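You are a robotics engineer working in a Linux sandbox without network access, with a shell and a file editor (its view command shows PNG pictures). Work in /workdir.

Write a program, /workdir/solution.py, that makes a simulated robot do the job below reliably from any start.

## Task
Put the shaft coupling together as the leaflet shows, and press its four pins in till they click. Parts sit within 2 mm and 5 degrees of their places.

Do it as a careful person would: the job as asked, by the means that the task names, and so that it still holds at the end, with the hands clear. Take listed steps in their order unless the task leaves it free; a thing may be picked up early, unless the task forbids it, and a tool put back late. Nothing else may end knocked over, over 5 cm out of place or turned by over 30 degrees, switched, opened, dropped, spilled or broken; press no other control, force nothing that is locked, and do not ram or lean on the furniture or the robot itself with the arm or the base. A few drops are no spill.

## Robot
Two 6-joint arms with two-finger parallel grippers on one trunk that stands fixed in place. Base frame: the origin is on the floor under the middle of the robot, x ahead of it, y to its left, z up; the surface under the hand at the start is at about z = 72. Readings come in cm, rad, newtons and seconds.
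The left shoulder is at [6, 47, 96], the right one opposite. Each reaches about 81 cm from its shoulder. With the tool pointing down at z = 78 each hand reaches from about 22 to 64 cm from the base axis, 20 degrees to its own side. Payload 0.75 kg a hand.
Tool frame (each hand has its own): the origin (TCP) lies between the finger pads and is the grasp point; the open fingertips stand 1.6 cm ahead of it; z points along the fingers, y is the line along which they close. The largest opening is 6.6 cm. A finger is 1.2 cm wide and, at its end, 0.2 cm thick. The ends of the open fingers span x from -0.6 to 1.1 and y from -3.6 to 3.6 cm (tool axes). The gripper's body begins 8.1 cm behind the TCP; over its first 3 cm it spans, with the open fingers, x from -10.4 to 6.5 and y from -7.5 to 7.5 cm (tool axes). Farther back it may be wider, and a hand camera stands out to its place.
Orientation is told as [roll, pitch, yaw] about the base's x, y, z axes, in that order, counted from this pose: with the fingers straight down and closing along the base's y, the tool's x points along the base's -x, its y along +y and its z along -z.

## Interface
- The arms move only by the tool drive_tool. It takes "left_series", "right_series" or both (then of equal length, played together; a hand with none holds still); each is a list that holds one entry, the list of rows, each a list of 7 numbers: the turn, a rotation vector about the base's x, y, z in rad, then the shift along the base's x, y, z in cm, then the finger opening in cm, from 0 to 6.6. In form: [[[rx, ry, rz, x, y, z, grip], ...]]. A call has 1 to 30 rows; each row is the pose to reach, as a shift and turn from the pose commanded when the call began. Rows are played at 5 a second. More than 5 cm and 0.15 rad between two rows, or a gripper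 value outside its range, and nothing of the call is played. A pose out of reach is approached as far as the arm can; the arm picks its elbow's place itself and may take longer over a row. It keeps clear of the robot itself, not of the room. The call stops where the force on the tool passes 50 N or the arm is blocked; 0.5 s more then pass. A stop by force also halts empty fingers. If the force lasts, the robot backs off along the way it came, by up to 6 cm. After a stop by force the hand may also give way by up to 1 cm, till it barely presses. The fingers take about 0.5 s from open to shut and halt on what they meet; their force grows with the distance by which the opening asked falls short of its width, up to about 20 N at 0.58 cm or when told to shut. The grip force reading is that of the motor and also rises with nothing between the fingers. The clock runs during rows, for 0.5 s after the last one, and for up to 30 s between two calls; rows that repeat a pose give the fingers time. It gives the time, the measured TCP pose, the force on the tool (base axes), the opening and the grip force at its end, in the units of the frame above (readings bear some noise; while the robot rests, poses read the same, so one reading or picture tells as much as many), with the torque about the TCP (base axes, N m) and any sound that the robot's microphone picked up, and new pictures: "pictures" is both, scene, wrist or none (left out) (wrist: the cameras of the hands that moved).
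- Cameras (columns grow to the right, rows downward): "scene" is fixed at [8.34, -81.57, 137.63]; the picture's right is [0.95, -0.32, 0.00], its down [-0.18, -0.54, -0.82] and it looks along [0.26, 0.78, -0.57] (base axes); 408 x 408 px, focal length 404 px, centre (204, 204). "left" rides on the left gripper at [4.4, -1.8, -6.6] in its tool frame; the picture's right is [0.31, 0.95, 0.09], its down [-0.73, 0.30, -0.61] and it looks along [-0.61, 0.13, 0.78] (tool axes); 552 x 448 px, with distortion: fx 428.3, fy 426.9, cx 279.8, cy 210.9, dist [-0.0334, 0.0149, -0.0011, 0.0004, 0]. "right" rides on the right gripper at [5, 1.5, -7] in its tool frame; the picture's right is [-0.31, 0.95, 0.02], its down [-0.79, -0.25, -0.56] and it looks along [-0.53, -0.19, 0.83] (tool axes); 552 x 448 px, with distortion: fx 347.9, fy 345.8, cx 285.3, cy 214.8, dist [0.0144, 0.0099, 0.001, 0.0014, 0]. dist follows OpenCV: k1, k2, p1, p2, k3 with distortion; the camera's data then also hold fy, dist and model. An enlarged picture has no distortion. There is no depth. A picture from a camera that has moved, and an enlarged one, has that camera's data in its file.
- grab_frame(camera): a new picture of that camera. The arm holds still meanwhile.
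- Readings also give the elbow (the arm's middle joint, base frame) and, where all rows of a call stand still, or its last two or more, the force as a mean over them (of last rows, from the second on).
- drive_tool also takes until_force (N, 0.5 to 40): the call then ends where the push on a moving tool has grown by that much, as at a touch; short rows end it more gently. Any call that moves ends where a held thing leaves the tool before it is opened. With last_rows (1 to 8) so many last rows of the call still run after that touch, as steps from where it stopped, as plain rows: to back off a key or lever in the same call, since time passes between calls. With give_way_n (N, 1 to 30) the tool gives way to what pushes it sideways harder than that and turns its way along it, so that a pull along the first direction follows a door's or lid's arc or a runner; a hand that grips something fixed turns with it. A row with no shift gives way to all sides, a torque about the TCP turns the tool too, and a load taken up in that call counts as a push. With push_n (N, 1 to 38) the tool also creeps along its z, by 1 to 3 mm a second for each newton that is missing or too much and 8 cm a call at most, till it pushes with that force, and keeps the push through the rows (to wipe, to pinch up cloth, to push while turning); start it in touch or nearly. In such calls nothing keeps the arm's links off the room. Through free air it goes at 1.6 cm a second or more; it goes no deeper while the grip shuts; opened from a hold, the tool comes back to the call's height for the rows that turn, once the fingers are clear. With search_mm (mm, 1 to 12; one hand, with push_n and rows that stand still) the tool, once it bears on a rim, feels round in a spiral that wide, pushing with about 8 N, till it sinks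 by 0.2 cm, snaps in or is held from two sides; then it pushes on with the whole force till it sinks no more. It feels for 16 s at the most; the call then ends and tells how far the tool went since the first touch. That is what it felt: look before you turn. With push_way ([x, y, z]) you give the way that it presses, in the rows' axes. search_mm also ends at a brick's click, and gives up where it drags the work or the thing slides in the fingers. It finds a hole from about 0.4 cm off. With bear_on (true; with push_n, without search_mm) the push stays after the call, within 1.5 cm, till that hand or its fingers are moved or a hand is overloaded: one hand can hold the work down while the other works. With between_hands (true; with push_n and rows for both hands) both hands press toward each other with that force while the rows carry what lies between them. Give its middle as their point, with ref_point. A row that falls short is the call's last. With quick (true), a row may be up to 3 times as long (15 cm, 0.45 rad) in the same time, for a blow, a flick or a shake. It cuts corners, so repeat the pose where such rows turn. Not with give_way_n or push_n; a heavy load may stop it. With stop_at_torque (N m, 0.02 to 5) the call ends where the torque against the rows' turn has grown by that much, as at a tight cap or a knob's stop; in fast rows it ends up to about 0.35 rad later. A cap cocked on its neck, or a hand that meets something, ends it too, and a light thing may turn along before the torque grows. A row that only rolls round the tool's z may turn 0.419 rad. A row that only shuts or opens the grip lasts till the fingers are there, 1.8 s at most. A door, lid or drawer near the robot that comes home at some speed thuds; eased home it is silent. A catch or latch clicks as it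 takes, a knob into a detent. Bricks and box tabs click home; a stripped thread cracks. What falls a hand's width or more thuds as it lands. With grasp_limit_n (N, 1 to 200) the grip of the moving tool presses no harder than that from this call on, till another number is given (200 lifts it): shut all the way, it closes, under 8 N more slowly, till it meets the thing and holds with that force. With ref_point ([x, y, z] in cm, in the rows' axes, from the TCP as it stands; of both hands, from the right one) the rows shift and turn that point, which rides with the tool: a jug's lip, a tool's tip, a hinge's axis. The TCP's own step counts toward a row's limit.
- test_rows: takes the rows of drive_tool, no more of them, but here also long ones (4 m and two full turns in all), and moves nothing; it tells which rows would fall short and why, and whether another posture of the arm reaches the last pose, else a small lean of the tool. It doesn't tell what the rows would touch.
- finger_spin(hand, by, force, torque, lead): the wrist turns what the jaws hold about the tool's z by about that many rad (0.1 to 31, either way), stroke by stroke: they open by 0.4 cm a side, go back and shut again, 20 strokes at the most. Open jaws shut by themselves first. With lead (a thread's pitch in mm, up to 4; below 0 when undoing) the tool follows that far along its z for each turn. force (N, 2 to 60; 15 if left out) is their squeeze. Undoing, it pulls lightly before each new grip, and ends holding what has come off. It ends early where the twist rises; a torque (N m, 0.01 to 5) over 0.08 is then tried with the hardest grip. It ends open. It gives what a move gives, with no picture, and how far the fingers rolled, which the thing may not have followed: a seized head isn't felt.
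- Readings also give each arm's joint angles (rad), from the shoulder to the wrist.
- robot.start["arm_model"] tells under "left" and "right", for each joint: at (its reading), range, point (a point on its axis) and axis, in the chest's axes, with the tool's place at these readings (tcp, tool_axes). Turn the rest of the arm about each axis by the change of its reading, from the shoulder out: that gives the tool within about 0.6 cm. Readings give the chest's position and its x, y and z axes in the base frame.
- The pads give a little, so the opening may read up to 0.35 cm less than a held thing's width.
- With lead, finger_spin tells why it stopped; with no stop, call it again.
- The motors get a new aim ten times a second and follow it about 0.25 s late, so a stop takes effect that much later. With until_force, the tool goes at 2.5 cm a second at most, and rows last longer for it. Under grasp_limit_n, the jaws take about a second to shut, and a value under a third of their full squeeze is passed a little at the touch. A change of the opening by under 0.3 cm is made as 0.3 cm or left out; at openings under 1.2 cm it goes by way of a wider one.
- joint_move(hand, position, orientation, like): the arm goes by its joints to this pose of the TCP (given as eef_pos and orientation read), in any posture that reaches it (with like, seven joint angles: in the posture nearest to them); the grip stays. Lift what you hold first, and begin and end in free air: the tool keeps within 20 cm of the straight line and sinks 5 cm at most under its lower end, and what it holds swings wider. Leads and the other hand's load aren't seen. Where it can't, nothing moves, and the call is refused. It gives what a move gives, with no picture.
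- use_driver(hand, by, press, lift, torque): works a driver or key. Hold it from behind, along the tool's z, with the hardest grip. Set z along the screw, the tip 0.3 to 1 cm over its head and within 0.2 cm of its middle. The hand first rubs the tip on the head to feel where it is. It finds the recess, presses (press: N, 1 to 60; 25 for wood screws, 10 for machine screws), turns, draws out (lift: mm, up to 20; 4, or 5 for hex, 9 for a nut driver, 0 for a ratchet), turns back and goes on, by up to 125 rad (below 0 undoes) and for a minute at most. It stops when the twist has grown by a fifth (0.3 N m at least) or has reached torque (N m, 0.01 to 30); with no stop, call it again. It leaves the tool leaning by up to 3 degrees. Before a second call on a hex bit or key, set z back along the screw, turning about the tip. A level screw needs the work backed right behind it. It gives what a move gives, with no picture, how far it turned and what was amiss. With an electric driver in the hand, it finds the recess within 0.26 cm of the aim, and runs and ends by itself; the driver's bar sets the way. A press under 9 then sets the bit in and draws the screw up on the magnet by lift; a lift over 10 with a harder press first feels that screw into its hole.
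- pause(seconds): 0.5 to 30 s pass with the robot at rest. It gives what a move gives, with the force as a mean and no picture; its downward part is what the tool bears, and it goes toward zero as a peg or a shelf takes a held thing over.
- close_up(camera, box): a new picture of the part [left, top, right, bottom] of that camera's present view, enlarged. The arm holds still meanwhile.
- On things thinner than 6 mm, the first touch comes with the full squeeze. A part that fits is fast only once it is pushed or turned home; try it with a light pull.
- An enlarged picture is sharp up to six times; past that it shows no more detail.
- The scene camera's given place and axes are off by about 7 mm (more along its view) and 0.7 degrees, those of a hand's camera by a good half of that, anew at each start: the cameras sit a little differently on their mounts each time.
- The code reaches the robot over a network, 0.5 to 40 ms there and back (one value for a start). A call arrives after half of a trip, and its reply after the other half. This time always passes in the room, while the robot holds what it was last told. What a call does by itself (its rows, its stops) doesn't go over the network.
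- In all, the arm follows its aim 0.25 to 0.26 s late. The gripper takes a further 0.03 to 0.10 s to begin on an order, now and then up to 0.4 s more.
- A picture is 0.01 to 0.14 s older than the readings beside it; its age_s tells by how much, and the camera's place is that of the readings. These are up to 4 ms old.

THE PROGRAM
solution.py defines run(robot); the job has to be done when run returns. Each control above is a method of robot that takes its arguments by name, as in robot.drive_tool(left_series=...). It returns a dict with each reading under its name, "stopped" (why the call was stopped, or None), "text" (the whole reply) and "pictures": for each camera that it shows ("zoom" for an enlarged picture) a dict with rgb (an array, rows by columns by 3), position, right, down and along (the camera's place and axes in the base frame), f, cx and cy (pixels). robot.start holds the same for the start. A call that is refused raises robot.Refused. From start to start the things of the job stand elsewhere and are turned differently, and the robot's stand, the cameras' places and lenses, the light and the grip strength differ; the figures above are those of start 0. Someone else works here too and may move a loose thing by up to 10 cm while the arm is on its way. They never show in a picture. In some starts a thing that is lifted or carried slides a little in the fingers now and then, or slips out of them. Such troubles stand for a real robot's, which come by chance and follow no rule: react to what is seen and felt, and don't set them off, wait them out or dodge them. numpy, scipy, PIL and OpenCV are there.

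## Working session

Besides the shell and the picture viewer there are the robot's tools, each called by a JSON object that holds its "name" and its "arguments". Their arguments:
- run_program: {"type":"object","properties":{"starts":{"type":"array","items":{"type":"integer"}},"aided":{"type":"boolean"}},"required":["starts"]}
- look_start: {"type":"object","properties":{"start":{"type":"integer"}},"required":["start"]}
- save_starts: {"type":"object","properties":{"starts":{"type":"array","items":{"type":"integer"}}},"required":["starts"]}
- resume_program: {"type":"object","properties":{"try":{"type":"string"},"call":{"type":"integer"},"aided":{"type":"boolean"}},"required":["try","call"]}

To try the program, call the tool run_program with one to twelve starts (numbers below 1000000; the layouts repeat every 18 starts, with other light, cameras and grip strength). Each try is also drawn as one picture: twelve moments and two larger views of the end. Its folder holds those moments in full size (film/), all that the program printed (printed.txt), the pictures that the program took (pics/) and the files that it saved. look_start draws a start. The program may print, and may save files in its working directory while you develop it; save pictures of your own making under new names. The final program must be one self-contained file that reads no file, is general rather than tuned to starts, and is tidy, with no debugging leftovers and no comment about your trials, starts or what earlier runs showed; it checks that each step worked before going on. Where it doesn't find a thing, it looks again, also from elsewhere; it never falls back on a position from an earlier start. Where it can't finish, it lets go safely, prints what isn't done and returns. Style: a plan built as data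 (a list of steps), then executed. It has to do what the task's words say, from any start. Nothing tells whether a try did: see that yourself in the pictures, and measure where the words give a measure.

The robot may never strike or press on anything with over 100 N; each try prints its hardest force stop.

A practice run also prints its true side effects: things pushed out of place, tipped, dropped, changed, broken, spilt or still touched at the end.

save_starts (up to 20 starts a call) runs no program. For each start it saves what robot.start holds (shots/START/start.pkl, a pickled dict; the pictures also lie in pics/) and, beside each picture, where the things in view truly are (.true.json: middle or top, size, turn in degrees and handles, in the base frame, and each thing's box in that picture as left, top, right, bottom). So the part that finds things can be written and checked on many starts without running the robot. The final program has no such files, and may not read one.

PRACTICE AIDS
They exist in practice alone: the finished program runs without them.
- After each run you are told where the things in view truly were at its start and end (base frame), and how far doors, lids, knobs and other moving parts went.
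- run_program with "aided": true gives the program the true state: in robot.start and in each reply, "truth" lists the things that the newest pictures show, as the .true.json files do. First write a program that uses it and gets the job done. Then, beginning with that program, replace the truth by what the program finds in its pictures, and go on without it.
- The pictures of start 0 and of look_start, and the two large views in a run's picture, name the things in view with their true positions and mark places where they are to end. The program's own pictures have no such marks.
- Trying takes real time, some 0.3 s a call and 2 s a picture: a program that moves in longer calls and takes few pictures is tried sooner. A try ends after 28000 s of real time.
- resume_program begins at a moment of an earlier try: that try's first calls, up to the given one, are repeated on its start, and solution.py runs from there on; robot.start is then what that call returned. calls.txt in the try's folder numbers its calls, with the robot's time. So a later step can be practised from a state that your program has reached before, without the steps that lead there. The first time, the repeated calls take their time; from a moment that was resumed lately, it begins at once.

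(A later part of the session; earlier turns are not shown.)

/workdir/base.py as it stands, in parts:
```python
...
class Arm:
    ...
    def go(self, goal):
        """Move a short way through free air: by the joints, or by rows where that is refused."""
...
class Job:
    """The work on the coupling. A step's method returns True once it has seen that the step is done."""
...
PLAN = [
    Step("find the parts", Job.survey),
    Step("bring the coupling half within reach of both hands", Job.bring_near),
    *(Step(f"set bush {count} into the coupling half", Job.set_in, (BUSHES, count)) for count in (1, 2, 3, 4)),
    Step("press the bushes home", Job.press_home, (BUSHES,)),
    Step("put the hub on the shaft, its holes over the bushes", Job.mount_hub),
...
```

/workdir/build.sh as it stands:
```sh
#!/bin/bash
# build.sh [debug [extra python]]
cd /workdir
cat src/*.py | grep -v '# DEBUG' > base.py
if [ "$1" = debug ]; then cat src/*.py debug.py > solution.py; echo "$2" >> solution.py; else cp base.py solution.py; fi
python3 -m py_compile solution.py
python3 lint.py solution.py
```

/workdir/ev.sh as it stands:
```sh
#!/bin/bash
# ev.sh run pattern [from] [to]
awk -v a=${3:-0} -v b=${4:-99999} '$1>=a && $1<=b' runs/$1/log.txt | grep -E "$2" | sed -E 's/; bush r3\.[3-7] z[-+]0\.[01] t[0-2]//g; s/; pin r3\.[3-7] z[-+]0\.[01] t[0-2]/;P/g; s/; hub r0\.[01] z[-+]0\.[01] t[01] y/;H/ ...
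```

{"name": "run_program", "arguments": {"starts": [200,201,202,203,204,205,206,207,208,209]}}

```text
start 200: the program ran to its end; ended at 779 s after 706 calls; force stops 0; side effects: none; picture: runs/060_start200/film.png
truly, at the start (base frame, cm): coupling half middle [35.0, -6.2, 75.0], turned -180.0 degrees; coupling hub middle [27.4, -25.7, 73.6], turned -25.0 degrees; rubber bush middle [35.8, -37.0, 72.5], turned 136.0 degrees; rubber bush middle [37.9, -29.4, 72.5], turned -169.0 degrees; rubber bush middle [36.3, -23.4, 72.5], turned 100.0 degrees; rubber bush middle [35.5, -19.2, 72.5], turned 178.0 degrees; coupling pin middle [34.3, 18.9, 73.6], turned 48.0 degrees; coupling pin middle [36.0, 25.7, 73.6], turned 147.0 degrees; coupling pin middle [27.6, 17.1, 73.6], turned 62.0 degrees; coupling pin middle [31.8, 27.1, 73.6], turned -143.0 degrees; coupling bush tray middle [31.3, -28.3, 71.9], turned 89.0 degrees; flapped carton near flap middle [59.5, 1.3, 82.9], turned to 166.7 degrees (shut 0.0, open 186.0); shaft coupling leaflet middle [62.1, -31.5, 84.5], turned -89.0 degrees; coupling pin tray middle [33.2, 22.8, 72.2], turned 78.0 degrees; flapped carton left flap middle [75.1, 9.6, 84.3], turned to 121.5 degrees (shut 0.0, open 130.0); crumpled plastic bag middle [74.7, -1.4, 83.4]
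truly, at the end (base frame, cm): coupling half middle [32.7, -1.7, 75.0], turned 178.0 degrees; coupling hub middle [32.7, -1.7, 78.1], turned -2.0 degrees; coupling pin middle [35.3, 0.7, 76.5], turned -21.0 degrees; coupling pin middle [35.1, -4.2, 76.5], turned 123.0 degrees; coupling pin middle [30.3, 0.9, 76.5], turned 54.0 degrees; coupling pin middle [30.1, -4.0, 76.5], turned 146.0 degrees; coupling bush tray middle [31.3, -28.3, 71.9], turned 89.0 degrees; coupling pin tray middle [33.2, 22.8, 72.2], turned 78.0 degrees; shaft coupling leaflet middle [62.1, -31.5, 84.5], turned -89.0 degrees; steel sleeve middle [46.9, 66.5, 72.4], turned -111.0 degrees
truly, parts that move: flapped carton near flap turns from 0 (shut) to 186 (open) degrees: 166.7 at the start, 166.7 to 166.7 on the way, 166.7 at the end; flapped carton left flap turns from 0 (shut) to 130 (open) degrees: 121.5 at the start, 121.5 to 121.5 on the way, 121.5 at the end
The coupling is put together.

start 201: the program ran to its end; ended at 1436 s after 1249 calls; force stops 1, the hardest at 50 N; side effects: none; picture: runs/060_start201/film.png
truly, at the start (base frame, cm): coupling half middle [31.8, -9.3, 75.9], turned 25.0 degrees; coupling hub middle [41.2, 9.4, 74.4], turned -23.0 degrees; rubber bush middle [33.7, 21.9, 73.3], turned 150.0 degrees; rubber bush middle [31.0, 18.0, 73.3], turned 114.0 degrees; rubber bush middle [30.0, 12.4, 73.3], turned 82.0 degrees; rubber bush middle [28.2, 4.9, 73.3], turned -136.0 degrees; coupling pin middle [31.0, -24.6, 74.4], turned -150.0 degrees; coupling pin middle [28.5, -36.3, 74.4], turned -71.0 degrees; coupling pin middle [38.5, -27.5, 74.4], turned -22.0 degrees; coupling pin middle [38.5, -32.8, 74.4], turned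 -30.0 degrees; coupling bush tray middle [36.2, 12.5, 72.7], turned -102.0 degrees; flapped carton near flap middle [59.2, -4.5, 83.9], turned to 165.4 degrees (shut 0.0, open 186.0); coupling pin tray middle [33.7, -30.0, 73.0], turned -93.0 degrees; steel sleeve middle [62.3, 28.4, 79.0], turned 103.0 degrees; steel sleeve middle [64.6, 26.9, 79.6], turned 50.0 degrees; steel sleeve middle [68.2, 19.3, 78.7], turned 50.0 degrees
truly, at the end (base frame, cm): coupling half middle [28.9, -2.9, 75.9], turned 20.0 degrees; coupling hub middle [41.2, 9.4, 74.4], turned -23.0 degrees; rubber bush middle [30.3, 0.3, 76.0], turned 128.0 degrees; rubber bush middle [27.4, -6.1, 76.0], turned 90.0 degrees; rubber bush middle [32.1, -4.4, 76.0], turned 67.0 degrees; rubber bush middle [25.7, -1.4, 76.0], turned -150.0 degrees; coupling pin middle [31.0, -24.6, 74.4], turned -150.0 degrees; coupling pin middle [28.5, -36.3, 74.4], turned -71.0 degrees; coupling pin middle [38.5, -27.5, 74.4], turned -22.0 degrees; coupling pin middle [38.5, -32.8, 74.4], turned -30.0 degrees; coupling pin tray middle [33.7, -30.0, 73.0], turned -93.0 degrees; shaft coupling leaflet middle [57.9, -36.9, 85.3], turned -93.0 degrees; coupling bush tray middle [36.2, 12.5, 72.7], turned -102.0 degrees; steel sleeve middle [53.2, 68.4, 73.2], turned -79.0 degrees
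truly, parts that move: flapped carton near flap turns from 0 (shut) to 186 (open) degrees: 165.4 at the start, 165.4 to 165.4 on the way, 165.4 at the end; flapped carton right flap turns from 0 (shut) to 178 (open) degrees: 156.8 at the start, 156.8 to 156.8 on the way, 156.8 at the end; flapped carton left flap turns from 0 (shut) to 130 (open) degrees: 126.4 at the start, 126.4 to 126.4 on the way, 126.4 at the end
press the bushes home: stopped in row 3 (right hand): the force on the tool passed its limit at 50 N (the readings are from after the stop); the commanded pose is now the measured one
Not done: press the bushes home; put the hub on the shaft, its holes over the bushes; set pin 1 into the hub; set pin 2 into the hub; set pin 3 into the hub; set pin 4 into the hub; press the pins in till they click

start 202: the program ran to its end; ended at 695 s after 656 calls; force stops 0; side effects: none; picture: runs/060_start202/film.png
truly, at the start (base frame, cm): coupling half middle [44.3, -1.0, 76.7], turned -72.0 degrees; coupling hub middle [32.2, -21.7, 75.2], turned -162.0 degrees; rubber bush middle [42.9, -32.3, 74.1], turned -117.0 degrees; rubber bush middle [40.8, -24.0, 74.1], turned -139.0 degrees; rubber bush middle [44.0, -19.7, 74.1], turned 67.0 degrees; rubber bush middle [40.8, -15.1, 74.1], turned 122.0 degrees; coupling pin middle [40.2, 27.4, 75.2], turned -56.0 degrees; coupling pin middle [40.8, 19.5, 75.2], turned -101.0 degrees; coupling pin middle [50.9, 24.8, 75.2], turned -174.0 degrees; coupling pin middle [50.9, 15.9, 75.2], turned 177.0 degrees; coupling bush tray middle [37.1, -22.8, 73.5], turned 88.0 degrees; shaft coupling leaflet middle [65.1, -32.7, 86.1], turned -98.0 degrees; flapped carton near flap middle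 [66.2, 0.8, 83.2], turned to 177.7 degrees (shut 0.0, open 186.0); coupling pin tray middle [46.7, 22.3, 73.8], turned -93.0 degrees; flapped carton right flap middle [79.0, -13.1, 84.3], turned to 165.8 degrees (shut 0.0, open 178.0)
truly, at the end (base frame, cm): coupling half middle [35.0, -1.0, 76.7], turned -68.0 degrees; coupling hub middle [35.0, -0.9, 79.7], turned -158.0 degrees; coupling pin middle [33.6, -4.2, 78.1], turned -124.0 degrees; coupling pin middle [38.2, -2.3, 78.1], turned 115.0 degrees; coupling pin middle [36.4, 2.3, 78.1], turned 111.0 degrees; coupling pin middle [31.8, 0.4, 78.1], turned 174.0 degrees; coupling bush tray middle [37.1, -22.8, 73.5], turned 88.0 degrees; coupling pin tray middle [46.7, 22.3, 73.8], turned -93.0 degrees; shaft coupling leaflet middle [65.1, -32.7, 86.1], turned -98.0 degrees; steel sleeve middle [69.6, 37.8, 79.8], turned 88.0 degrees
truly, parts that move: flapped carton near flap turns from 0 (shut) to 186 (open) degrees: 177.7 at the start, 177.7 to 177.7 on the way, 177.7 at the end; flapped carton right flap turns from 0 (shut) to 178 (open) degrees: 165.8 at the start, 165.8 to 165.8 on the way, 165.8 at the end
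The coupling is put together.

start 203: the program ran to its end; ended at 756 s after 705 calls; force stops 0; side effects: none; picture: runs/060_start203/film.png
truly, at the start (base frame, cm): coupling half middle [54.7, -7.8, 75.7], turned 102.0 degrees; coupling hub middle [50.8, 14.1, 74.3], turned 50.0 degrees; rubber bush middle [43.3, 21.6, 73.2], turned -156.0 degrees; rubber bush middle [39.0, 17.0, 73.2], turned -159.0 degrees; rubber bush middle [39.8, 9.9, 73.2], turned 106.0 degrees; rubber bush middle [37.7, 7.0, 73.2], turned -106.0 degrees; coupling pin middle [39.3, -23.3, 74.3], turned 81.0 degrees; coupling pin middle [43.0, -31.1, 74.3], turned 59.0 degrees; coupling pin middle [50.2, -25.5, 74.3], turned 162.0 degrees; coupling pin middle [52.8, -30.2, 74.3], turned 108.0 degrees; coupling pin tray middle [46.1, -28.0, 72.9], turned -84.0 degrees; coupling bush tray middle [47.1, 14.4, 72.6], turned -98.0 degrees; shaft coupling leaflet middle [73.3, -33.2, 85.2], turned -90.0 degrees
truly, at the end (base frame, cm): coupling half middle [34.9, -3.9, 75.7], turned 100.0 degrees; coupling hub middle [34.9, -3.9, 78.7], turned 11.0 degrees; rubber bush middle [32.0, -1.9, 75.8], turned 93.0 degrees; coupling pin middle [32.9, -6.8, 77.1], turned 101.0 degrees; coupling pin middle [36.9, -1.1, 77.2], turned 90.0 degrees; coupling pin middle [32.0, -1.9, 77.1], turned -96.0 degrees; coupling pin middle [37.8, -5.9, 77.2], turned 72.0 degrees; coupling pin tray middle [46.1, -28.0, 72.9], turned -84.0 degrees; coupling bush tray middle [47.1, 14.4, 72.6], turned -98.0 degrees
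truly, parts that move: flapped carton near flap turns from 0 (shut) to 186 (open) degrees: 173.5 at the start, 173.5 to 173.5 on the way, 173.5 at the end; flapped carton right flap turns from 0 (shut) to 178 (open) degrees: 171.7 at the start, 171.7 to 171.7 on the way, 171.7 at the end
bring the coupling half within reach of both hands: the coupling half is not where it was
The coupling is put together.

start 204: the program ran to its end; ended at 800 s after 722 calls; force stops 0; side effects: none; picture: runs/060_start204/film.png
truly, at the start (base frame, cm): coupling half middle [49.9, -8.1, 76.2], turned -56.0 degrees; coupling hub middle [55.5, -36.9, 74.8], turned 38.0 degrees; rubber bush middle [43.0, -27.3, 73.7], turned 67.0 degrees; rubber bush middle [45.6, -34.0, 73.7], turned -48.0 degrees; rubber bush middle [43.8, -38.9, 73.7], turned -147.0 degrees; rubber bush middle [43.5, -44.1, 73.7], turned 38.0 degrees; coupling pin middle [45.1, 21.5, 74.8], turned -160.0 degrees; coupling pin middle [45.3, 11.9, 74.8], turned -138.0 degrees; coupling pin middle [54.8, 23.6, 74.8], turned 85.0 degrees; coupling pin middle [55.1, 13.9, 74.8], turned -144.0 degrees; coupling bush tray middle [50.9, -35.7, 73.1], turned -90.0 degrees; shaft coupling leaflet middle [77.9, -32.6, 85.6], turned -84.0 degrees; coupling pin tray middle [51.6, 17.0, 73.4], turned -81.0 degrees; flapped carton near flap middle [73.1, 1.1, 83.7], turned to 170.2 degrees (shut 0.0, open 186.0)
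truly, at the end (base frame, cm): coupling half middle [37.2, -1.0, 76.2], turned -59.0 degrees; coupling hub middle [37.2, -1.0, 79.2], turned 121.0 degrees; rubber bush middle [33.8, -0.2, 76.3], turned -42.0 degrees; coupling pin middle [40.6, -1.9, 77.6], turned -162.0 degrees; coupling pin middle [38.0, 2.4, 77.6], turned 176.0 degrees; coupling pin middle [36.3, -4.4, 77.6], turned 15.0 degrees; coupling pin middle [33.8, -0.2, 77.6], turned -149.0 degrees; coupling bush tray middle [50.9, -35.7, 73.1], turned -90.0 degrees; coupling pin tray middle [51.6, 17.0, 73.4], turned -81.0 degrees
truly, parts that move: flapped carton near flap turns from 0 (shut) to 186 (open) degrees: 170.2 at the start, 170.2 to 170.2 on the way, 170.2 at the end; flapped carton left flap turns from 0 (shut) to 130 (open) degrees: 125.7 at the start, 125.7 to 125.7 on the way, 125.7 at the end
The coupling is put together.

start 205: the program ran to its end; ended at 837 s after 736 calls; force stops 0; side effects: none; picture: runs/060_start205/film.png
truly, at the start (base frame, cm): coupling half middle [45.1, -5.2, 76.0], turned 53.0 degrees; coupling hub middle [42.2, 20.3, 74.5], turned 5.0 degrees; rubber bush middle [31.4, 30.4, 73.4], turned -138.0 degrees; rubber bush middle [32.7, 23.6, 73.4], turned -154.0 degrees; rubber bush middle [31.4, 19.5, 73.4], turned 148.0 degrees; rubber bush middle [31.0, 12.4, 73.4], turned 21.0 degrees; coupling pin middle [32.0, -25.5, 74.5], turned 122.0 degrees; coupling pin middle [33.7, -35.5, 74.5], turned -118.0 degrees; coupling pin middle [39.8, -25.7, 74.5], turned 110.0 degrees; coupling pin middle [40.0, -33.7, 74.5], turned -47.0 degrees; coupling bush tray middle [37.0, 20.2, 72.8], turned -100.0 degrees; coupling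 pin tray middle [36.1, -31.8, 73.1], turned -89.0 degrees; flapped carton near flap middle [61.8, -3.0, 82.4], turned to 178.6 degrees (shut 0.0, open 186.0); shaft coupling leaflet middle [63.5, -36.4, 85.4], turned -92.0 degrees; flapped carton right flap middle [75.5, -15.9, 83.8], turned to 162.1 degrees (shut 0.0, open 178.0)
truly, at the end (base frame, cm): coupling half middle [36.3, -0.3, 75.9], turned 53.0 degrees; coupling hub middle [36.3, -0.3, 79.0], turned -37.0 degrees; rubber bush middle [35.8, 3.2, 76.1], turned 21.0 degrees; coupling pin middle [36.8, -3.7, 77.4], turned 160.0 degrees; coupling pin middle [39.8, 0.2, 77.4], turned -125.0 degrees; coupling pin middle [32.8, -0.7, 77.4], turned 104.0 degrees; coupling pin middle [35.8, 3.2, 77.4], turned 15.0 degrees; coupling pin tray middle [36.1, -31.8, 73.1], turned -89.0 degrees; coupling bush tray middle [37.0, 20.2, 72.8], turned -100.0 degrees; shaft coupling leaflet middle [63.5, -36.4, 85.4], turned -92.0 degrees; steel sleeve middle [48.8, 60.2, 73.3], turned -92.0 degrees
truly, parts that move: flapped carton near flap turns from 0 (shut) to 186 (open) degrees: 178.6 at the start, 178.6 to 178.6 on the way, 178.6 at the end; flapped carton right flap turns from 0 (shut) to 178 (open) degrees: 162.1 at the start, 162.1 to 162.1 on the way, 162.1 at the end; flapped carton left flap turns from 0 (shut) to 130 (open) degrees: 116.8 at the start, 116.8 to 116.8 on the way, 116.8 at the end
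The coupling is put together.

start 206: the program ran to its end; ended at 807 s after 803 calls; force stops 0; side effects: none; picture: runs/060_start206/film.png
truly, at the start (base frame, cm): coupling half middle [42.1, -4.8, 75.9], turned -20.0 degrees; coupling hub middle [36.6, -24.9, 74.5], turned 24.0 degrees; rubber bush middle [26.2, -18.5, 73.4], turned -156.0 degrees; rubber bush middle [25.1, -22.1, 73.4], turned 48.0 degrees; rubber bush middle [24.2, -33.4, 73.4], turned 178.0 degrees; coupling pin middle [30.9, 22.6, 74.5], turned -112.0 degrees; coupling pin middle [32.0, 13.6, 74.5], turned 110.0 degrees; coupling pin middle [37.6, 23.3, 74.5], turned -170.0 degrees; coupling pin middle [40.5, 16.7, 74.5], turned -85.0 degrees; coupling pin tray middle [35.9, 18.6, 73.1], turned -83.0 degrees; coupling bush tray middle [30.4, -26.5, 72.8], turned -93.0 degrees; flapped carton near flap middle [59.0, -3.7, 82.4], turned to 178.3 degrees (shut 0.0, open 186.0); steel sleeve middle [66.0, 22.0, 78.7], turned 70.0 degrees; shaft coupling leaflet middle [60.2, -36.6, 85.4], turned -97.0 degrees; rusty steel sleeve middle [69.2, 22.5, 81.4], turned -135.0 degrees; steel sleeve middle [67.1, 24.9, 78.8], turned 16.0 degrees
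truly, at the end (base frame, cm): coupling half middle [34.0, 1.6, 75.9], turned -71.0 degrees; coupling hub middle [34.0, 1.5, 78.9], turned 19.0 degrees; rubber bush middle [30.8, 3.1, 76.0], turned 114.0 degrees; coupling pin middle [37.1, 0.0, 77.3], turned -112.0 degrees; coupling pin middle [35.5, 4.7, 77.4], turned 61.0 degrees; coupling pin middle [32.4, -1.6, 77.3], turned 132.0 degrees; coupling pin middle [30.8, 3.1, 77.3], turned -83.0 degrees; coupling bush tray middle [30.4, -26.5, 72.8], turned -93.0 degrees; shaft coupling leaflet middle [60.2, -36.6, 85.4], turned -97.0 degrees; coupling pin tray middle [35.9, 18.7, 73.1], turned -83.0 degrees; steel sleeve middle [67.3, 35.8, 79.0], turned 70.0 degrees; steel sleeve middle [67.5, 61.0, 94.6], turned 61.0 degrees; steel sleeve middle [65.3, 29.5, 77.2], turned -110.0 degrees; steel sleeve middle [68.4, 33.2, 79.6], turned 16.0 degrees; steel sleeve middle [71.3, 57.0, 93.2], turned -40.0 degrees; steel sleeve middle [54.3, 67.4, 73.3], turned -27.0 degrees
truly, parts that move: flapped carton near flap turns from 0 (shut) to 186 (open) degrees: 178.3 at the start, 178.3 to 178.3 on the way, 178.3 at the end; flapped carton left flap turns from 0 (shut) to 130 (open) degrees: 114.4 at the start, 114.4 to 114.4 on the way, 114.4 at the end
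The coupling is put together.

start 207: the program ran to its end; ended at 783 s after 712 calls; force stops 0; side effects: none; picture: runs/060_start207/film.png
truly, at the start (base frame, cm): coupling half middle [44.7, -3.9, 75.2], turned 137.0 degrees; coupling hub middle [51.0, 23.5, 73.8], turned 84.0 degrees; rubber bush middle [42.5, 31.7, 72.7], turned -146.0 degrees; rubber bush middle [39.5, 25.5, 72.7], turned 171.0 degrees; rubber bush middle [37.3, 21.5, 72.7], turned -115.0 degrees; rubber bush middle [37.5, 14.7, 72.7], turned 71.0 degrees; coupling pin middle [35.8, -23.1, 73.8], turned 119.0 degrees; coupling pin middle [31.7, -29.6, 73.8], turned 49.0 degrees; coupling pin middle [45.0, -26.4, 73.8], turned 66.0 degrees; coupling pin middle [41.8, -37.3, 73.8], turned 82.0 degrees; coupling pin tray middle [40.2, -29.0, 72.4], turned -121.0 degrees; coupling bush tray middle [45.7, 23.4, 72.1], turned -100.0 degrees; flapped carton near flap middle [68.5, -2.1, 83.5], turned to 163.9 degrees (shut 0.0, open 186.0); shaft coupling leaflet middle [67.7, -35.2, 84.7], turned -98.0 degrees; flapped carton right flap middle [81.1, -16.1, 82.1], turned to 178.0 degrees (shut 0.0, open 178.0)
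truly, at the end (base frame, cm): coupling half middle [35.0, 0.4, 75.2], turned 140.0 degrees; coupling hub middle [35.0, 0.5, 78.3], turned 49.0 degrees; rubber bush middle [34.7, 4.0, 75.4], turned 59.0 degrees; coupling pin middle [35.3, -3.0, 76.7], turned 158.0 degrees; coupling pin middle [38.5, 0.7, 76.7], turned 35.0 degrees; coupling pin middle [31.5, 0.2, 76.7], turned 65.0 degrees; coupling pin tray middle [40.2, -29.0, 72.4], turned -121.0 degrees; coupling bush tray middle [45.7, 23.4, 72.1], turned -100.0 degrees; shaft coupling leaflet middle [67.7, -35.2, 84.7], turned -98.0 degrees
truly, parts that move: flapped carton near flap turns from 0 (shut) to 186 (open) degrees: 163.9 at the start, 163.9 to 163.9 on the way, 163.9 at the end; flapped carton right flap turns from 0 (shut) to 178 (open) degrees: 178 at the start, 178 to 178 on the way, 178 at the end
The coupling is put together.

start 208: the program ran to its end; ended at 750 s after 690 calls; force stops 0; side effects: none; picture: runs/060_start208/film.png
truly, at the start (base frame, cm): coupling half middle [32.6, -10.3, 75.9], turned 29.0 degrees; coupling hub middle [43.4, 17.8, 74.5], turned -115.0 degrees; rubber bush middle [30.1, 26.3, 73.4], turned -1.0 degrees; rubber bush middle [30.3, 20.4, 73.4], turned -168.0 degrees; rubber bush middle [31.6, 15.6, 73.4], turned -5.0 degrees; rubber bush middle [32.1, 5.3, 73.4], turned 29.0 degrees; coupling pin middle [27.4, -29.1, 74.5], turned -154.0 degrees; coupling pin middle [26.7, -40.1, 74.5], turned -24.0 degrees; coupling pin middle [34.2, -31.0, 74.5], turned 14.0 degrees; coupling pin middle [35.9, -39.9, 74.5], turned 35.0 degrees; shaft coupling leaflet middle [60.5, -39.5, 85.4], turned -94.0 degrees; flapped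 carton near flap middle [57.9, -5.9, 82.1], turned to 181.1 degrees (shut 0.0, open 186.0); coupling bush tray middle [36.9, 16.4, 72.8], turned -86.0 degrees; coupling pin tray middle [31.8, -33.7, 73.1], turned -91.0 degrees; flapped carton right flap middle [71.9, -18.7, 83.4], turned to 168.5 degrees (shut 0.0, open 178.0); crumpled plastic bag middle [73.4, -8.6, 84.4]
truly, at the end (base frame, cm): coupling half middle [36.4, -0.8, 75.9], turned 28.0 degrees; coupling hub middle [36.4, -0.8, 79.0], turned -152.0 degrees; rubber bush middle [33.0, 0.3, 76.1], turned -20.0 degrees; coupling pin middle [35.4, -4.1, 77.4], turned -138.0 degrees; coupling pin middle [39.7, -1.8, 77.4], turned -49.0 degrees; coupling pin middle [33.0, 0.3, 77.4], turned -8.0 degrees; coupling pin middle [37.4, 2.6, 77.4], turned 76.0 degrees; coupling pin tray middle [31.8, -33.7, 73.1], turned -90.0 degrees; steel sleeve middle [44.5, 57.0, 73.3], turned -126.0 degrees; shaft coupling leaflet middle [60.5, -39.5, 85.4], turned -94.0 degrees; coupling bush tray middle [36.9, 16.4, 72.8], turned -86.0 degrees; steel sleeve middle [62.4, 31.7, 79.1], turned 84.0 degrees
truly, parts that move: flapped carton near flap turns from 0 (shut) to 186 (open) degrees: 181.1 at the start, 181.1 to 181.1 on the way, 181.1 at the end; flapped carton right flap turns from 0 (shut) to 178 (open) degrees: 168.5 at the start, 168.5 to 168.5 on the way, 168.5 at the end; flapped carton left flap turns from 0 (shut) to 130 (open) degrees: 123.2 at the start, 123.2 to 123.2 on the way, 123.2 at the end
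The coupling is put together.

start 209: the program ran to its end; ended at 735 s after 705 calls; force stops 0; side effects: none; picture: runs/060_start209/film.png
truly, at the start (base frame, cm): coupling half middle [35.1, -3.5, 75.5], turned 151.0 degrees; coupling hub middle [39.8, -23.4, 74.1], turned -50.0 degrees; rubber bush middle [28.8, -13.5, 73.0], turned 8.0 degrees; rubber bush middle [30.6, -20.3, 73.0], turned 91.0 degrees; rubber bush middle [29.1, -25.5, 73.0], turned -124.0 degrees; rubber bush middle [31.8, -30.7, 73.0], turned 48.0 degrees; coupling pin middle [22.9, 24.2, 74.1], turned -90.0 degrees; coupling pin middle [24.5, 14.9, 74.1], turned -154.0 degrees; coupling pin middle [31.9, 27.4, 74.1], turned -38.0 degrees; coupling pin middle [32.9, 15.9, 74.1], turned 78.0 degrees; steel sleeve middle [48.6, 30.2, 77.1], turned 99.0 degrees; rusty steel sleeve middle [56.9, 30.4, 81.0], turned -111.0 degrees; steel sleeve middle [54.1, 28.6, 78.3], turned 94.0 degrees; steel sleeve middle [55.0, 35.0, 80.8], turned -125.0 degrees; steel sleeve middle [54.0, 31.7, 78.4], turned 40.0 degrees; steel sleeve middle [50.5, 35.1, 76.8], turned -86.0 degrees
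truly, at the end (base frame, cm): coupling half middle [33.1, -1.6, 75.5], turned 153.0 degrees; coupling hub middle [33.1, -1.6, 78.6], turned -27.0 degrees; rubber bush middle [31.9, 1.7, 75.7], turned -103.0 degrees; coupling pin middle [36.4, -0.5, 77.0], turned -80.0 degrees; coupling pin middle [32.0, 1.8, 77.0], turned -174.0 degrees; coupling pin middle [34.2, -4.9, 77.0], turned -56.0 degrees; coupling pin middle [29.8, -2.7, 77.0], turned 128.0 degrees; steel sleeve middle [49.6, 41.7, 78.7], turned 94.0 degrees; steel sleeve middle [51.7, 39.8, 79.2], turned 40.0 degrees; steel sleeve middle [50.5, 35.1, 76.8], turned -86.0 degrees; steel sleeve middle [55.0, 35.0, 80.8], turned -125.0 degrees; steel sleeve middle [54.5, 35.8, 78.6], turned 12.0 degrees; steel sleeve middle [54.0, 31.7, 78.4], turned 40.0 degrees; coupling pin tray middle [27.9, 22.5, 72.7], turned -83.0 degrees; coupling bush tray middle [35.7, -22.2, 72.4], turned -83.0 degrees; steel sleeve middle [54.9, 37.8, 76.8], turned 8.0 degrees
truly, parts that move: flapped carton near flap turns from 0 (shut) to 186 (open) degrees: 186 at the start, 186 to 186 on the way, 186 at the end
The coupling is put together.
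```

View /workdir/runs/060_start207/film.png

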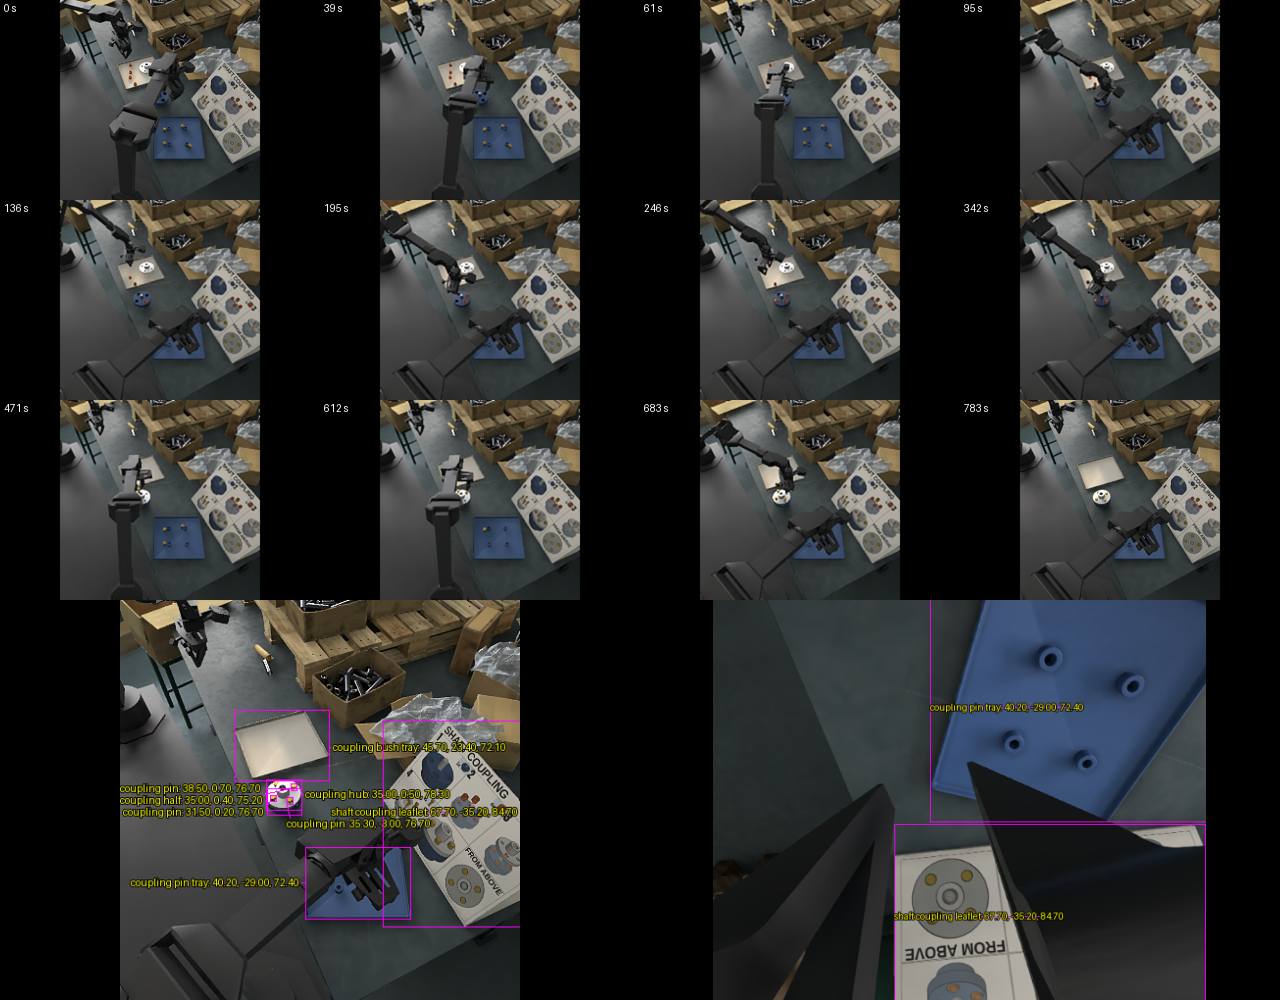

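```bash
cd /workdir && ls runs/060_start201 && head -c 1200 runs/060_start201/calls.txt; echo; grep -n -i "stop" runs/060_start201/calls.txt | head; ls runs/060_start201/pics | wc -l
```

```text
calls.txt
film
film.png
pics
printed.txt
solution.py
1 0.0 s grab_frame
2 0.1 s grab_frame
3 2.8 s drive_tool
4 3.6 s joint_move
5 5.0 s drive_tool
6 5.7 s joint_move
7 5.8 s grab_frame
8 6.0 s close_up
9 6.2 s close_up
10 7.9 s drive_tool
11 7.9 s close_up
12 9.6 s drive_tool
13 9.6 s close_up
14 11.8 s drive_tool
15 12.6 s joint_move
16 12.6 s grab_frame
17 12.8 s close_up
18 12.9 s close_up
19 13.0 s close_up
20 13.1 s close_up
21 13.2 s close_up
22 15.4 s drive_tool
23 16.2 s joint_move
24 16.2 s grab_frame
25 16.3 s close_up
26 16.5 s close_up
27 17.9 s drive_tool
28 18.7 s joint_move
29 22.2 s drive_tool
30 23.0 s joint_move
31 23.0 s grab_frame
32 23.1 s close_up
33 23.4 s close_up
34 23.6 s close_up
35 25.4 s drive_tool
36 25.4 s close_up
37 27.2 s drive_tool
38 29.4 s drive_tool
39 30.1 s joint_move
40 30.2 s grab_frame
41 30.3 s close_up
42 30.4 s close_up
43 30.5 s close_up
44 30.6 s close_up
45 30.7 s close_up
46 32.4 s drive_tool
47 32.4 s close_up
48 34.0 s drive_tool
49 36.2 s drive_tool
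50 36.9 s joint_move
51 36.9 s grab_frame
52 37.0 s close_up
53 37.1 s close_up
54 37.2 s close_up
55 37.4 s test_rows
56 40.3 s drive_tool
57 41.1 s joint_move
58 41.1 s close_up
59 41.4 s test_rows
60 41.4 s test_rows
61 42.8 s drive
296
```

```bash
cd /workdir && cat mont.py; ls runs/060_start207/pics | tail -14; ls runs/060_start201/pics | tail -30; ls runs/060_start207/film
```

```text
import sys,cv2,numpy as np
def mont(files,out,cols,scale=1.0,label=True):
    ims=[cv2.imread(f) if isinstance(f,str) else f for f in files]
    ims=[cv2.resize(i,None,fx=scale,fy=scale,interpolation=cv2.INTER_AREA if scale<1 else cv2.INTER_CUBIC) for i in ims]
    h=max(i.shape[0] for i in ims);w=max(i.shape[1] for i in ims)
    rows=(len(ims)+cols-1)//cols
    o=np.zeros((rows*h,cols*w,3),np.uint8)
    for k,i in enumerate(ims):
        i=i.copy()
        if label and isinstance(files[k],str): cv2.putText(i,files[k][-34:],(2,12),0,0.4,(0,255,255),1)
        o[k//cols*h:k//cols*h+i.shape[0],k%cols*w:k%cols*w+i.shape[1]]=i
    cv2.imwrite(out,o)
if __name__=='__main__':
    mont(sys.argv[4:],sys.argv[1],int(sys.argv[2]),float(sys.argv[3]))
676_zoom.json
676_zoom.png
700_zoom.json
700_zoom.png
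703_zoom.json
703_zoom.png
723_zoom.json
723_zoom.png
726_zoom.json
726_zoom.png
745_zoom.json
745_zoom.png
749_zoom.json
749_zoom.png
823_zoom.json
823_zoom.png
848_zoom.json
848_zoom.png
851_zoom.json
851_zoom.png
870_zoom.json
870_zoom.png
877_zoom.json
877_zoom.png
880_zoom.json
880_zoom.png
906_zoom.json
906_zoom.png
909_zoom.json
909_zoom.png
931_zoom.json
931_zoom.png
938_zoom.json
938_zoom.png
941_zoom.json
941_zoom.png
964_zoom.json
964_zoom.png
967_zoom.json
967_zoom.png
993_zoom.json
993_zoom.png
996_zoom.json
996_zoom.png
00_0s.png
01_39s.png
02_61s.png
03_95s.png
04_136s.png
05_195s.png
06_246s.png
07_342s.png
08_471s.png
09_612s.png
10_683s.png
11_783s.png
```

```bash
cd /workdir && ls runs/060_start201/pics/*.png | sed 's/.*\///' | sort -n | tr '\n' ' ' | sed 's/_zoom.png//g' | cut -c300-; P=runs/060_start201/pics; python3 mont.py v/m.png 3 0.8 runs/060_start207/pics/745_zoom.png runs/060_start207/pics/749_zoom.png $P/870_zoom.png $P/880_zoom.png $P/931_zoom.png $P/941_zoom.png
```

```text
60_left.png 161 165 169 182 186 187 210 215_left.png 216 220 224 235 239 240 265 269_left.png 270 271 275 279 290 294 295 325 332 335 361 364 392 395 424 427 447 454 457 482 485 511 514 541 544 571 577 580 606 609 636 639 665 668 691 697 700 726 729 755 758 786 789 814 820 823 848 851 870 877 880 906 909 931 938 941 964 967 993 996 1019 1025 1028 1054 1057 1082 1086 1108 1114 1117 1142 1145 1169 1172 1191 1198 1204 1207 1231 1234 1257 1263 1266 1289 1292 
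```

View /workdir/v/m.png

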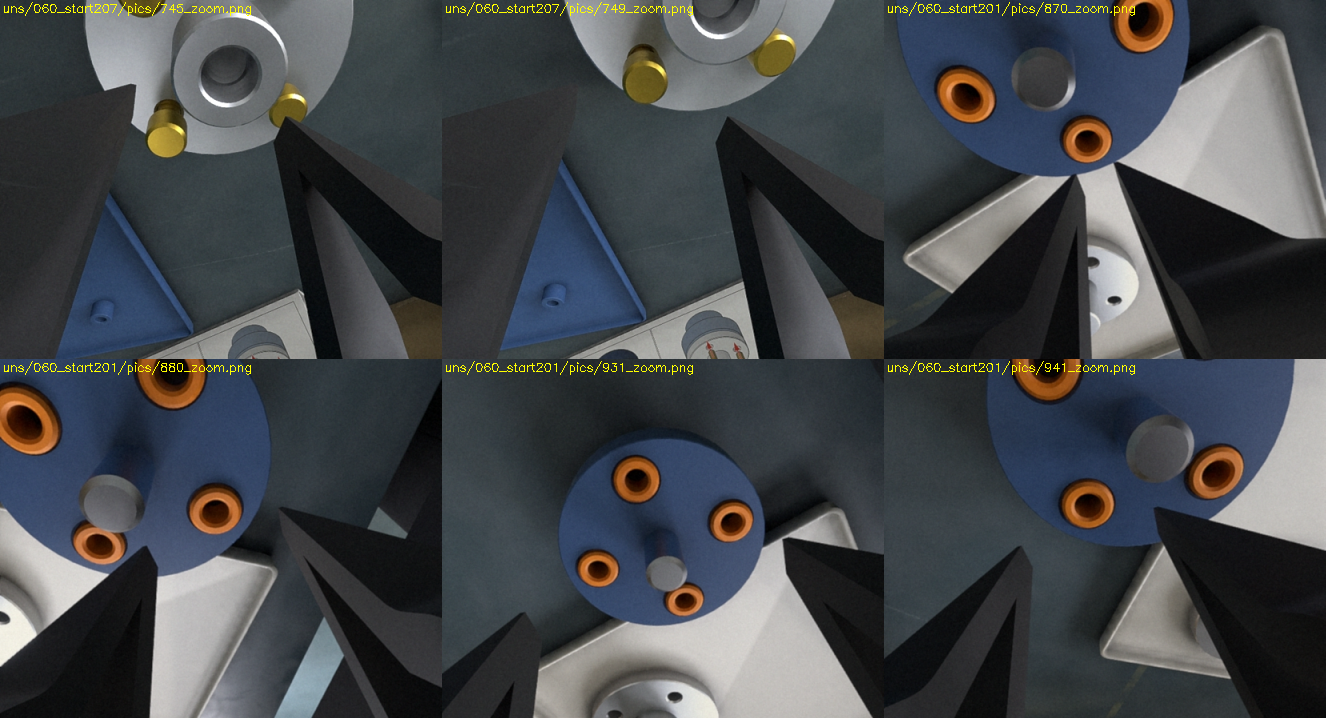

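```bash
cd /workdir && cat > x9.py <<'EOF'
ATTEMPTS = 2
_J = Job.__init__
def _init(self, robot):
    _J(self, robot)
    for h in self.hands: h.go(h.tool)
Job.__init__ = _init
PLAN[1:] = PLAN[6:7] + PLAN[-1:]
EOF
./build.sh debug "$(cat x9.py)"; sed -n 296,322p runs/060_start201/calls.txt | tr '\n' ';'
```

```text
296 347.6 s joint_move;297 347.7 s close_up;298 349.2 s drive_tool;299 349.9 s joint_move;300 351.5 s drive_tool;301 352.6 s drive_tool;302 353.9 s drive_tool;303 355.3 s drive_tool;304 356.6 s drive_tool;305 357.8 s drive_tool;306 358.9 s drive_tool;307 360.1 s drive_tool;308 361.2 s drive_tool;309 362.3 s drive_tool;310 363.5 s drive_tool;311 364.6 s drive_tool;312 365.8 s drive_tool;313 366.9 s drive_tool;314 371.6 s drive_tool;315 373.0 s drive_tool;316 373.0 s test_rows;317 374.3 s drive_tool;318 374.4 s test_rows;319 375.5 s drive_tool;320 377.7 s drive_tool;321 378.4 s joint_move;322 378.5 s close_up;
```

```bash
cd /workdir && sed -n 270,296p runs/060_start201/calls.txt | tr '\n' ';'
```

```text
270 300.9 s drive_tool;271 305.3 s drive_tool;272 306.6 s drive_tool;273 311.0 s drive_tool;274 312.7 s drive_tool;275 317.1 s drive_tool;276 318.8 s drive_tool;277 323.2 s drive_tool;278 326.3 s drive_tool;279 327.7 s drive_tool;280 329.2 s drive_tool;281 330.4 s drive_tool;282 334.9 s drive_tool;283 335.6 s joint_move;284 335.7 s test_rows;285 339.4 s drive_tool;286 340.2 s joint_move;287 341.5 s drive_tool;288 341.5 s close_up;289 341.8 s test_rows;290 342.9 s drive_tool;291 342.9 s test_rows;292 345.1 s drive_tool;293 345.9 s joint_move;294 345.9 s close_up;295 346.9 s joint_move;296 347.6 s joint_move;
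```

{"name": "resume_program", "arguments": {"try": "060_start201", "call": 287, "aided": true}}

```text
start 201: the program ran to its end; ended at 772 s after 413 calls; force stops 0; side effects: none; picture: runs/061_start201/film.png
truly, at the start (base frame, cm): coupling half middle [31.8, -9.3, 75.9], turned 25.0 degrees; coupling hub middle [41.2, 9.4, 74.4], turned -23.0 degrees; rubber bush middle [33.7, 21.9, 73.3], turned 150.0 degrees; rubber bush middle [31.0, 18.0, 73.3], turned 114.0 degrees; rubber bush middle [30.0, 12.4, 73.3], turned 82.0 degrees; rubber bush middle [28.2, 4.9, 73.3], turned -136.0 degrees; coupling pin middle [31.0, -24.6, 74.4], turned -150.0 degrees; coupling pin middle [28.5, -36.3, 74.4], turned -71.0 degrees; coupling pin middle [38.5, -27.5, 74.4], turned -22.0 degrees; coupling pin middle [38.5, -32.8, 74.4], turned -30.0 degrees; coupling bush tray middle [36.2, 12.5, 72.7], turned -102.0 degrees; flapped carton near flap middle [59.2, -4.5, 83.9], turned to 165.4 degrees (shut 0.0, open 186.0); coupling pin tray middle [33.7, -30.0, 73.0], turned -93.0 degrees; steel sleeve middle [62.3, 28.4, 79.0], turned 103.0 degrees; steel sleeve middle [64.6, 26.9, 79.6], turned 50.0 degrees; steel sleeve middle [68.2, 19.3, 78.7], turned 50.0 degrees
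truly, at the end (base frame, cm): coupling half middle [28.8, -3.4, 75.9], turned 22.0 degrees; coupling hub middle [41.2, 9.4, 74.4], turned -23.0 degrees; rubber bush middle [30.2, -0.2, 76.9], turned 129.0 degrees; rubber bush middle [27.5, -6.6, 77.0], turned 96.0 degrees; rubber bush middle [32.1, -4.8, 76.8], turned 74.0 degrees; rubber bush middle [25.6, -2.1, 76.8], turned -143.0 degrees; coupling pin middle [31.0, -24.6, 74.4], turned -150.0 degrees; coupling pin middle [28.5, -36.3, 74.4], turned -71.0 degrees; coupling pin middle [38.5, -27.5, 74.4], turned -22.0 degrees; coupling pin middle [38.5, -32.8, 74.4], turned -30.0 degrees; coupling pin tray middle [33.7, -30.0, 73.0], turned -93.0 degrees; shaft coupling leaflet middle [57.9, -36.9, 85.3], turned -93.0 degrees; coupling bush tray middle [36.2, 12.5, 72.7], turned -102.0 degrees; steel sleeve middle [53.2, 68.4, 73.2], turned -79.0 degrees
truly, parts that move: flapped carton near flap turns from 0 (shut) to 186 (open) degrees: 165.4 at the start, 165.4 to 165.4 on the way, 165.4 at the end; flapped carton right flap turns from 0 (shut) to 178 (open) degrees: 156.8 at the start, 156.8 to 156.8 on the way, 156.8 at the end
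find the parts: no bush is to be found
find the parts: no bush is to be found
Not done: find the parts; press the bushes home
T half[28.8, -3.4, 75.9]/22/0; bush r3.5 z+0.8 t2; bush r3.5 z+0.9 t1; bush r3.6 z+0.7 t1; bush r3.5 z+0.7 t2
calls 413 real 454 cpu 95
```

```bash
cd /workdir && echo 'PARTS = HALF, HUB, PIN' >> x9.py; ./build.sh debug "$(cat x9.py)"
```

```text
(no output)
```

{"name": "resume_program", "arguments": {"try": "060_start201", "call": 287, "aided": true}}

```text
start 201: the program ran to its end; ended at 655 s after 279 calls; force stops 0; side effects: none; picture: runs/062_start201/film.png
truly, at the start (base frame, cm): coupling half middle [31.8, -9.3, 75.9], turned 25.0 degrees; coupling hub middle [41.2, 9.4, 74.4], turned -23.0 degrees; rubber bush middle [33.7, 21.9, 73.3], turned 150.0 degrees; rubber bush middle [31.0, 18.0, 73.3], turned 114.0 degrees; rubber bush middle [30.0, 12.4, 73.3], turned 82.0 degrees; rubber bush middle [28.2, 4.9, 73.3], turned -136.0 degrees; coupling pin middle [31.0, -24.6, 74.4], turned -150.0 degrees; coupling pin middle [28.5, -36.3, 74.4], turned -71.0 degrees; coupling pin middle [38.5, -27.5, 74.4], turned -22.0 degrees; coupling pin middle [38.5, -32.8, 74.4], turned -30.0 degrees; coupling bush tray middle [36.2, 12.5, 72.7], turned -102.0 degrees; flapped carton near flap middle [59.2, -4.5, 83.9], turned to 165.4 degrees (shut 0.0, open 186.0); coupling pin tray middle [33.7, -30.0, 73.0], turned -93.0 degrees; steel sleeve middle [62.3, 28.4, 79.0], turned 103.0 degrees; steel sleeve middle [64.6, 26.9, 79.6], turned 50.0 degrees; steel sleeve middle [68.2, 19.3, 78.7], turned 50.0 degrees
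truly, at the end (base frame, cm): coupling half middle [28.9, -3.3, 75.9], turned 22.0 degrees; coupling hub middle [41.2, 9.4, 74.4], turned -23.0 degrees; rubber bush middle [30.2, -0.1, 76.0], turned 129.0 degrees; rubber bush middle [27.4, -6.5, 76.0], turned 95.0 degrees; rubber bush middle [32.0, -4.7, 76.0], turned 73.0 degrees; rubber bush middle [25.6, -1.9, 76.0], turned -144.0 degrees; coupling pin middle [31.0, -24.6, 74.4], turned -150.0 degrees; coupling pin middle [28.5, -36.3, 74.4], turned -71.0 degrees; coupling pin middle [38.5, -27.5, 74.4], turned -22.0 degrees; coupling pin middle [38.5, -32.8, 74.4], turned -30.0 degrees; coupling pin tray middle [33.7, -30.0, 73.0], turned -93.0 degrees; shaft coupling leaflet middle [57.9, -36.9, 85.3], turned -93.0 degrees; coupling bush tray middle [36.2, 12.5, 72.7], turned -102.0 degrees; steel sleeve middle [53.2, 68.4, 73.2], turned -79.0 degrees
truly, parts that move: flapped carton near flap turns from 0 (shut) to 186 (open) degrees: 165.4 at the start, 165.4 to 165.4 on the way, 165.4 at the end; flapped carton right flap turns from 0 (shut) to 178 (open) degrees: 156.8 at the start, 156.8 to 156.8 on the way, 156.8 at the end; flapped carton left flap turns from 0 (shut) to 130 (open) degrees: 126.4 at the start, 126.4 to 126.4 on the way, 126.4 at the end
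Not done: press the bushes home
T half[28.9, -3.3, 75.9]/22/0; bush r3.5 z-0.1 t0; bush r3.5 z-0.1 t0; bush r3.4 z-0.1 t0; bush r3.6 z-0.1 t0
calls 279 real 473 cpu 8
```

```bash
cd /workdir && ./ev.sh 062_start201 "pressed|tops|lens|SETBACK|filled|table" | cut -c1-220
```

```text
10 lens left 0.89 [0.03 0.12 0.23]
15 lens left 0.99 [-0.01 -0.03 0.01]
27 lens right 0.85 [-0.24 0.32 -0.04]
34 lens right 0.92 [0.01 -0.01 -0.01]
41 lens right 0.91 [0. -0.01 0.]
42 table 72.46
46 filled [0 1 2 3] T 28.8,-3.4/22/0; bush r3.5 z+0.8 t2; bush r3.5 z+0.9 t1; bush r3.6 z+0.7 t1; bush r3.5 z+0.7 t2
73 pressed 0 0.00 [-0.06 -0.1 -0.02] 0 T 28.8,-3.4/22/0; bush r3.5 z+0.8 t2; bush r3.5 z+0.9 t1; bush r3.5 z+0.7 t2
102 pressed 1 0.00 [0.05 0.06 -0.03] 0 T 28.8,-3.4/22/0; bush r3.5 z+0.9 t1; bush r3.5 z+0.7 t2
129 pressed 2 0.00 [-0.12 0.05 -0.02] 0 T 28.8,-3.4/22/0; bush r3.5 z+0.9 t1
160 pressed 3 0.00 [-0.03 0.03 -0.] 0 T 28.8,-3.4/22/0
166 filled [0 1 2 3] T 28.8,-3.4/22/0
194 pressed 0 0.00 [0.02 0.04 -0.07] 0 T 28.8,-3.4/22/0
220 pressed 1 0.00 [-0.14 0.22 -0.01] 0 T 28.8,-3.3/22/0
247 pressed 2 0.00 [0.06 -0.03 -0.06] 0 T 28.8,-3.3/22/0
276 pressed 3 0.00 [-0.06 -0.09 -0.1] 0 T 28.9,-3.3/22/0
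```

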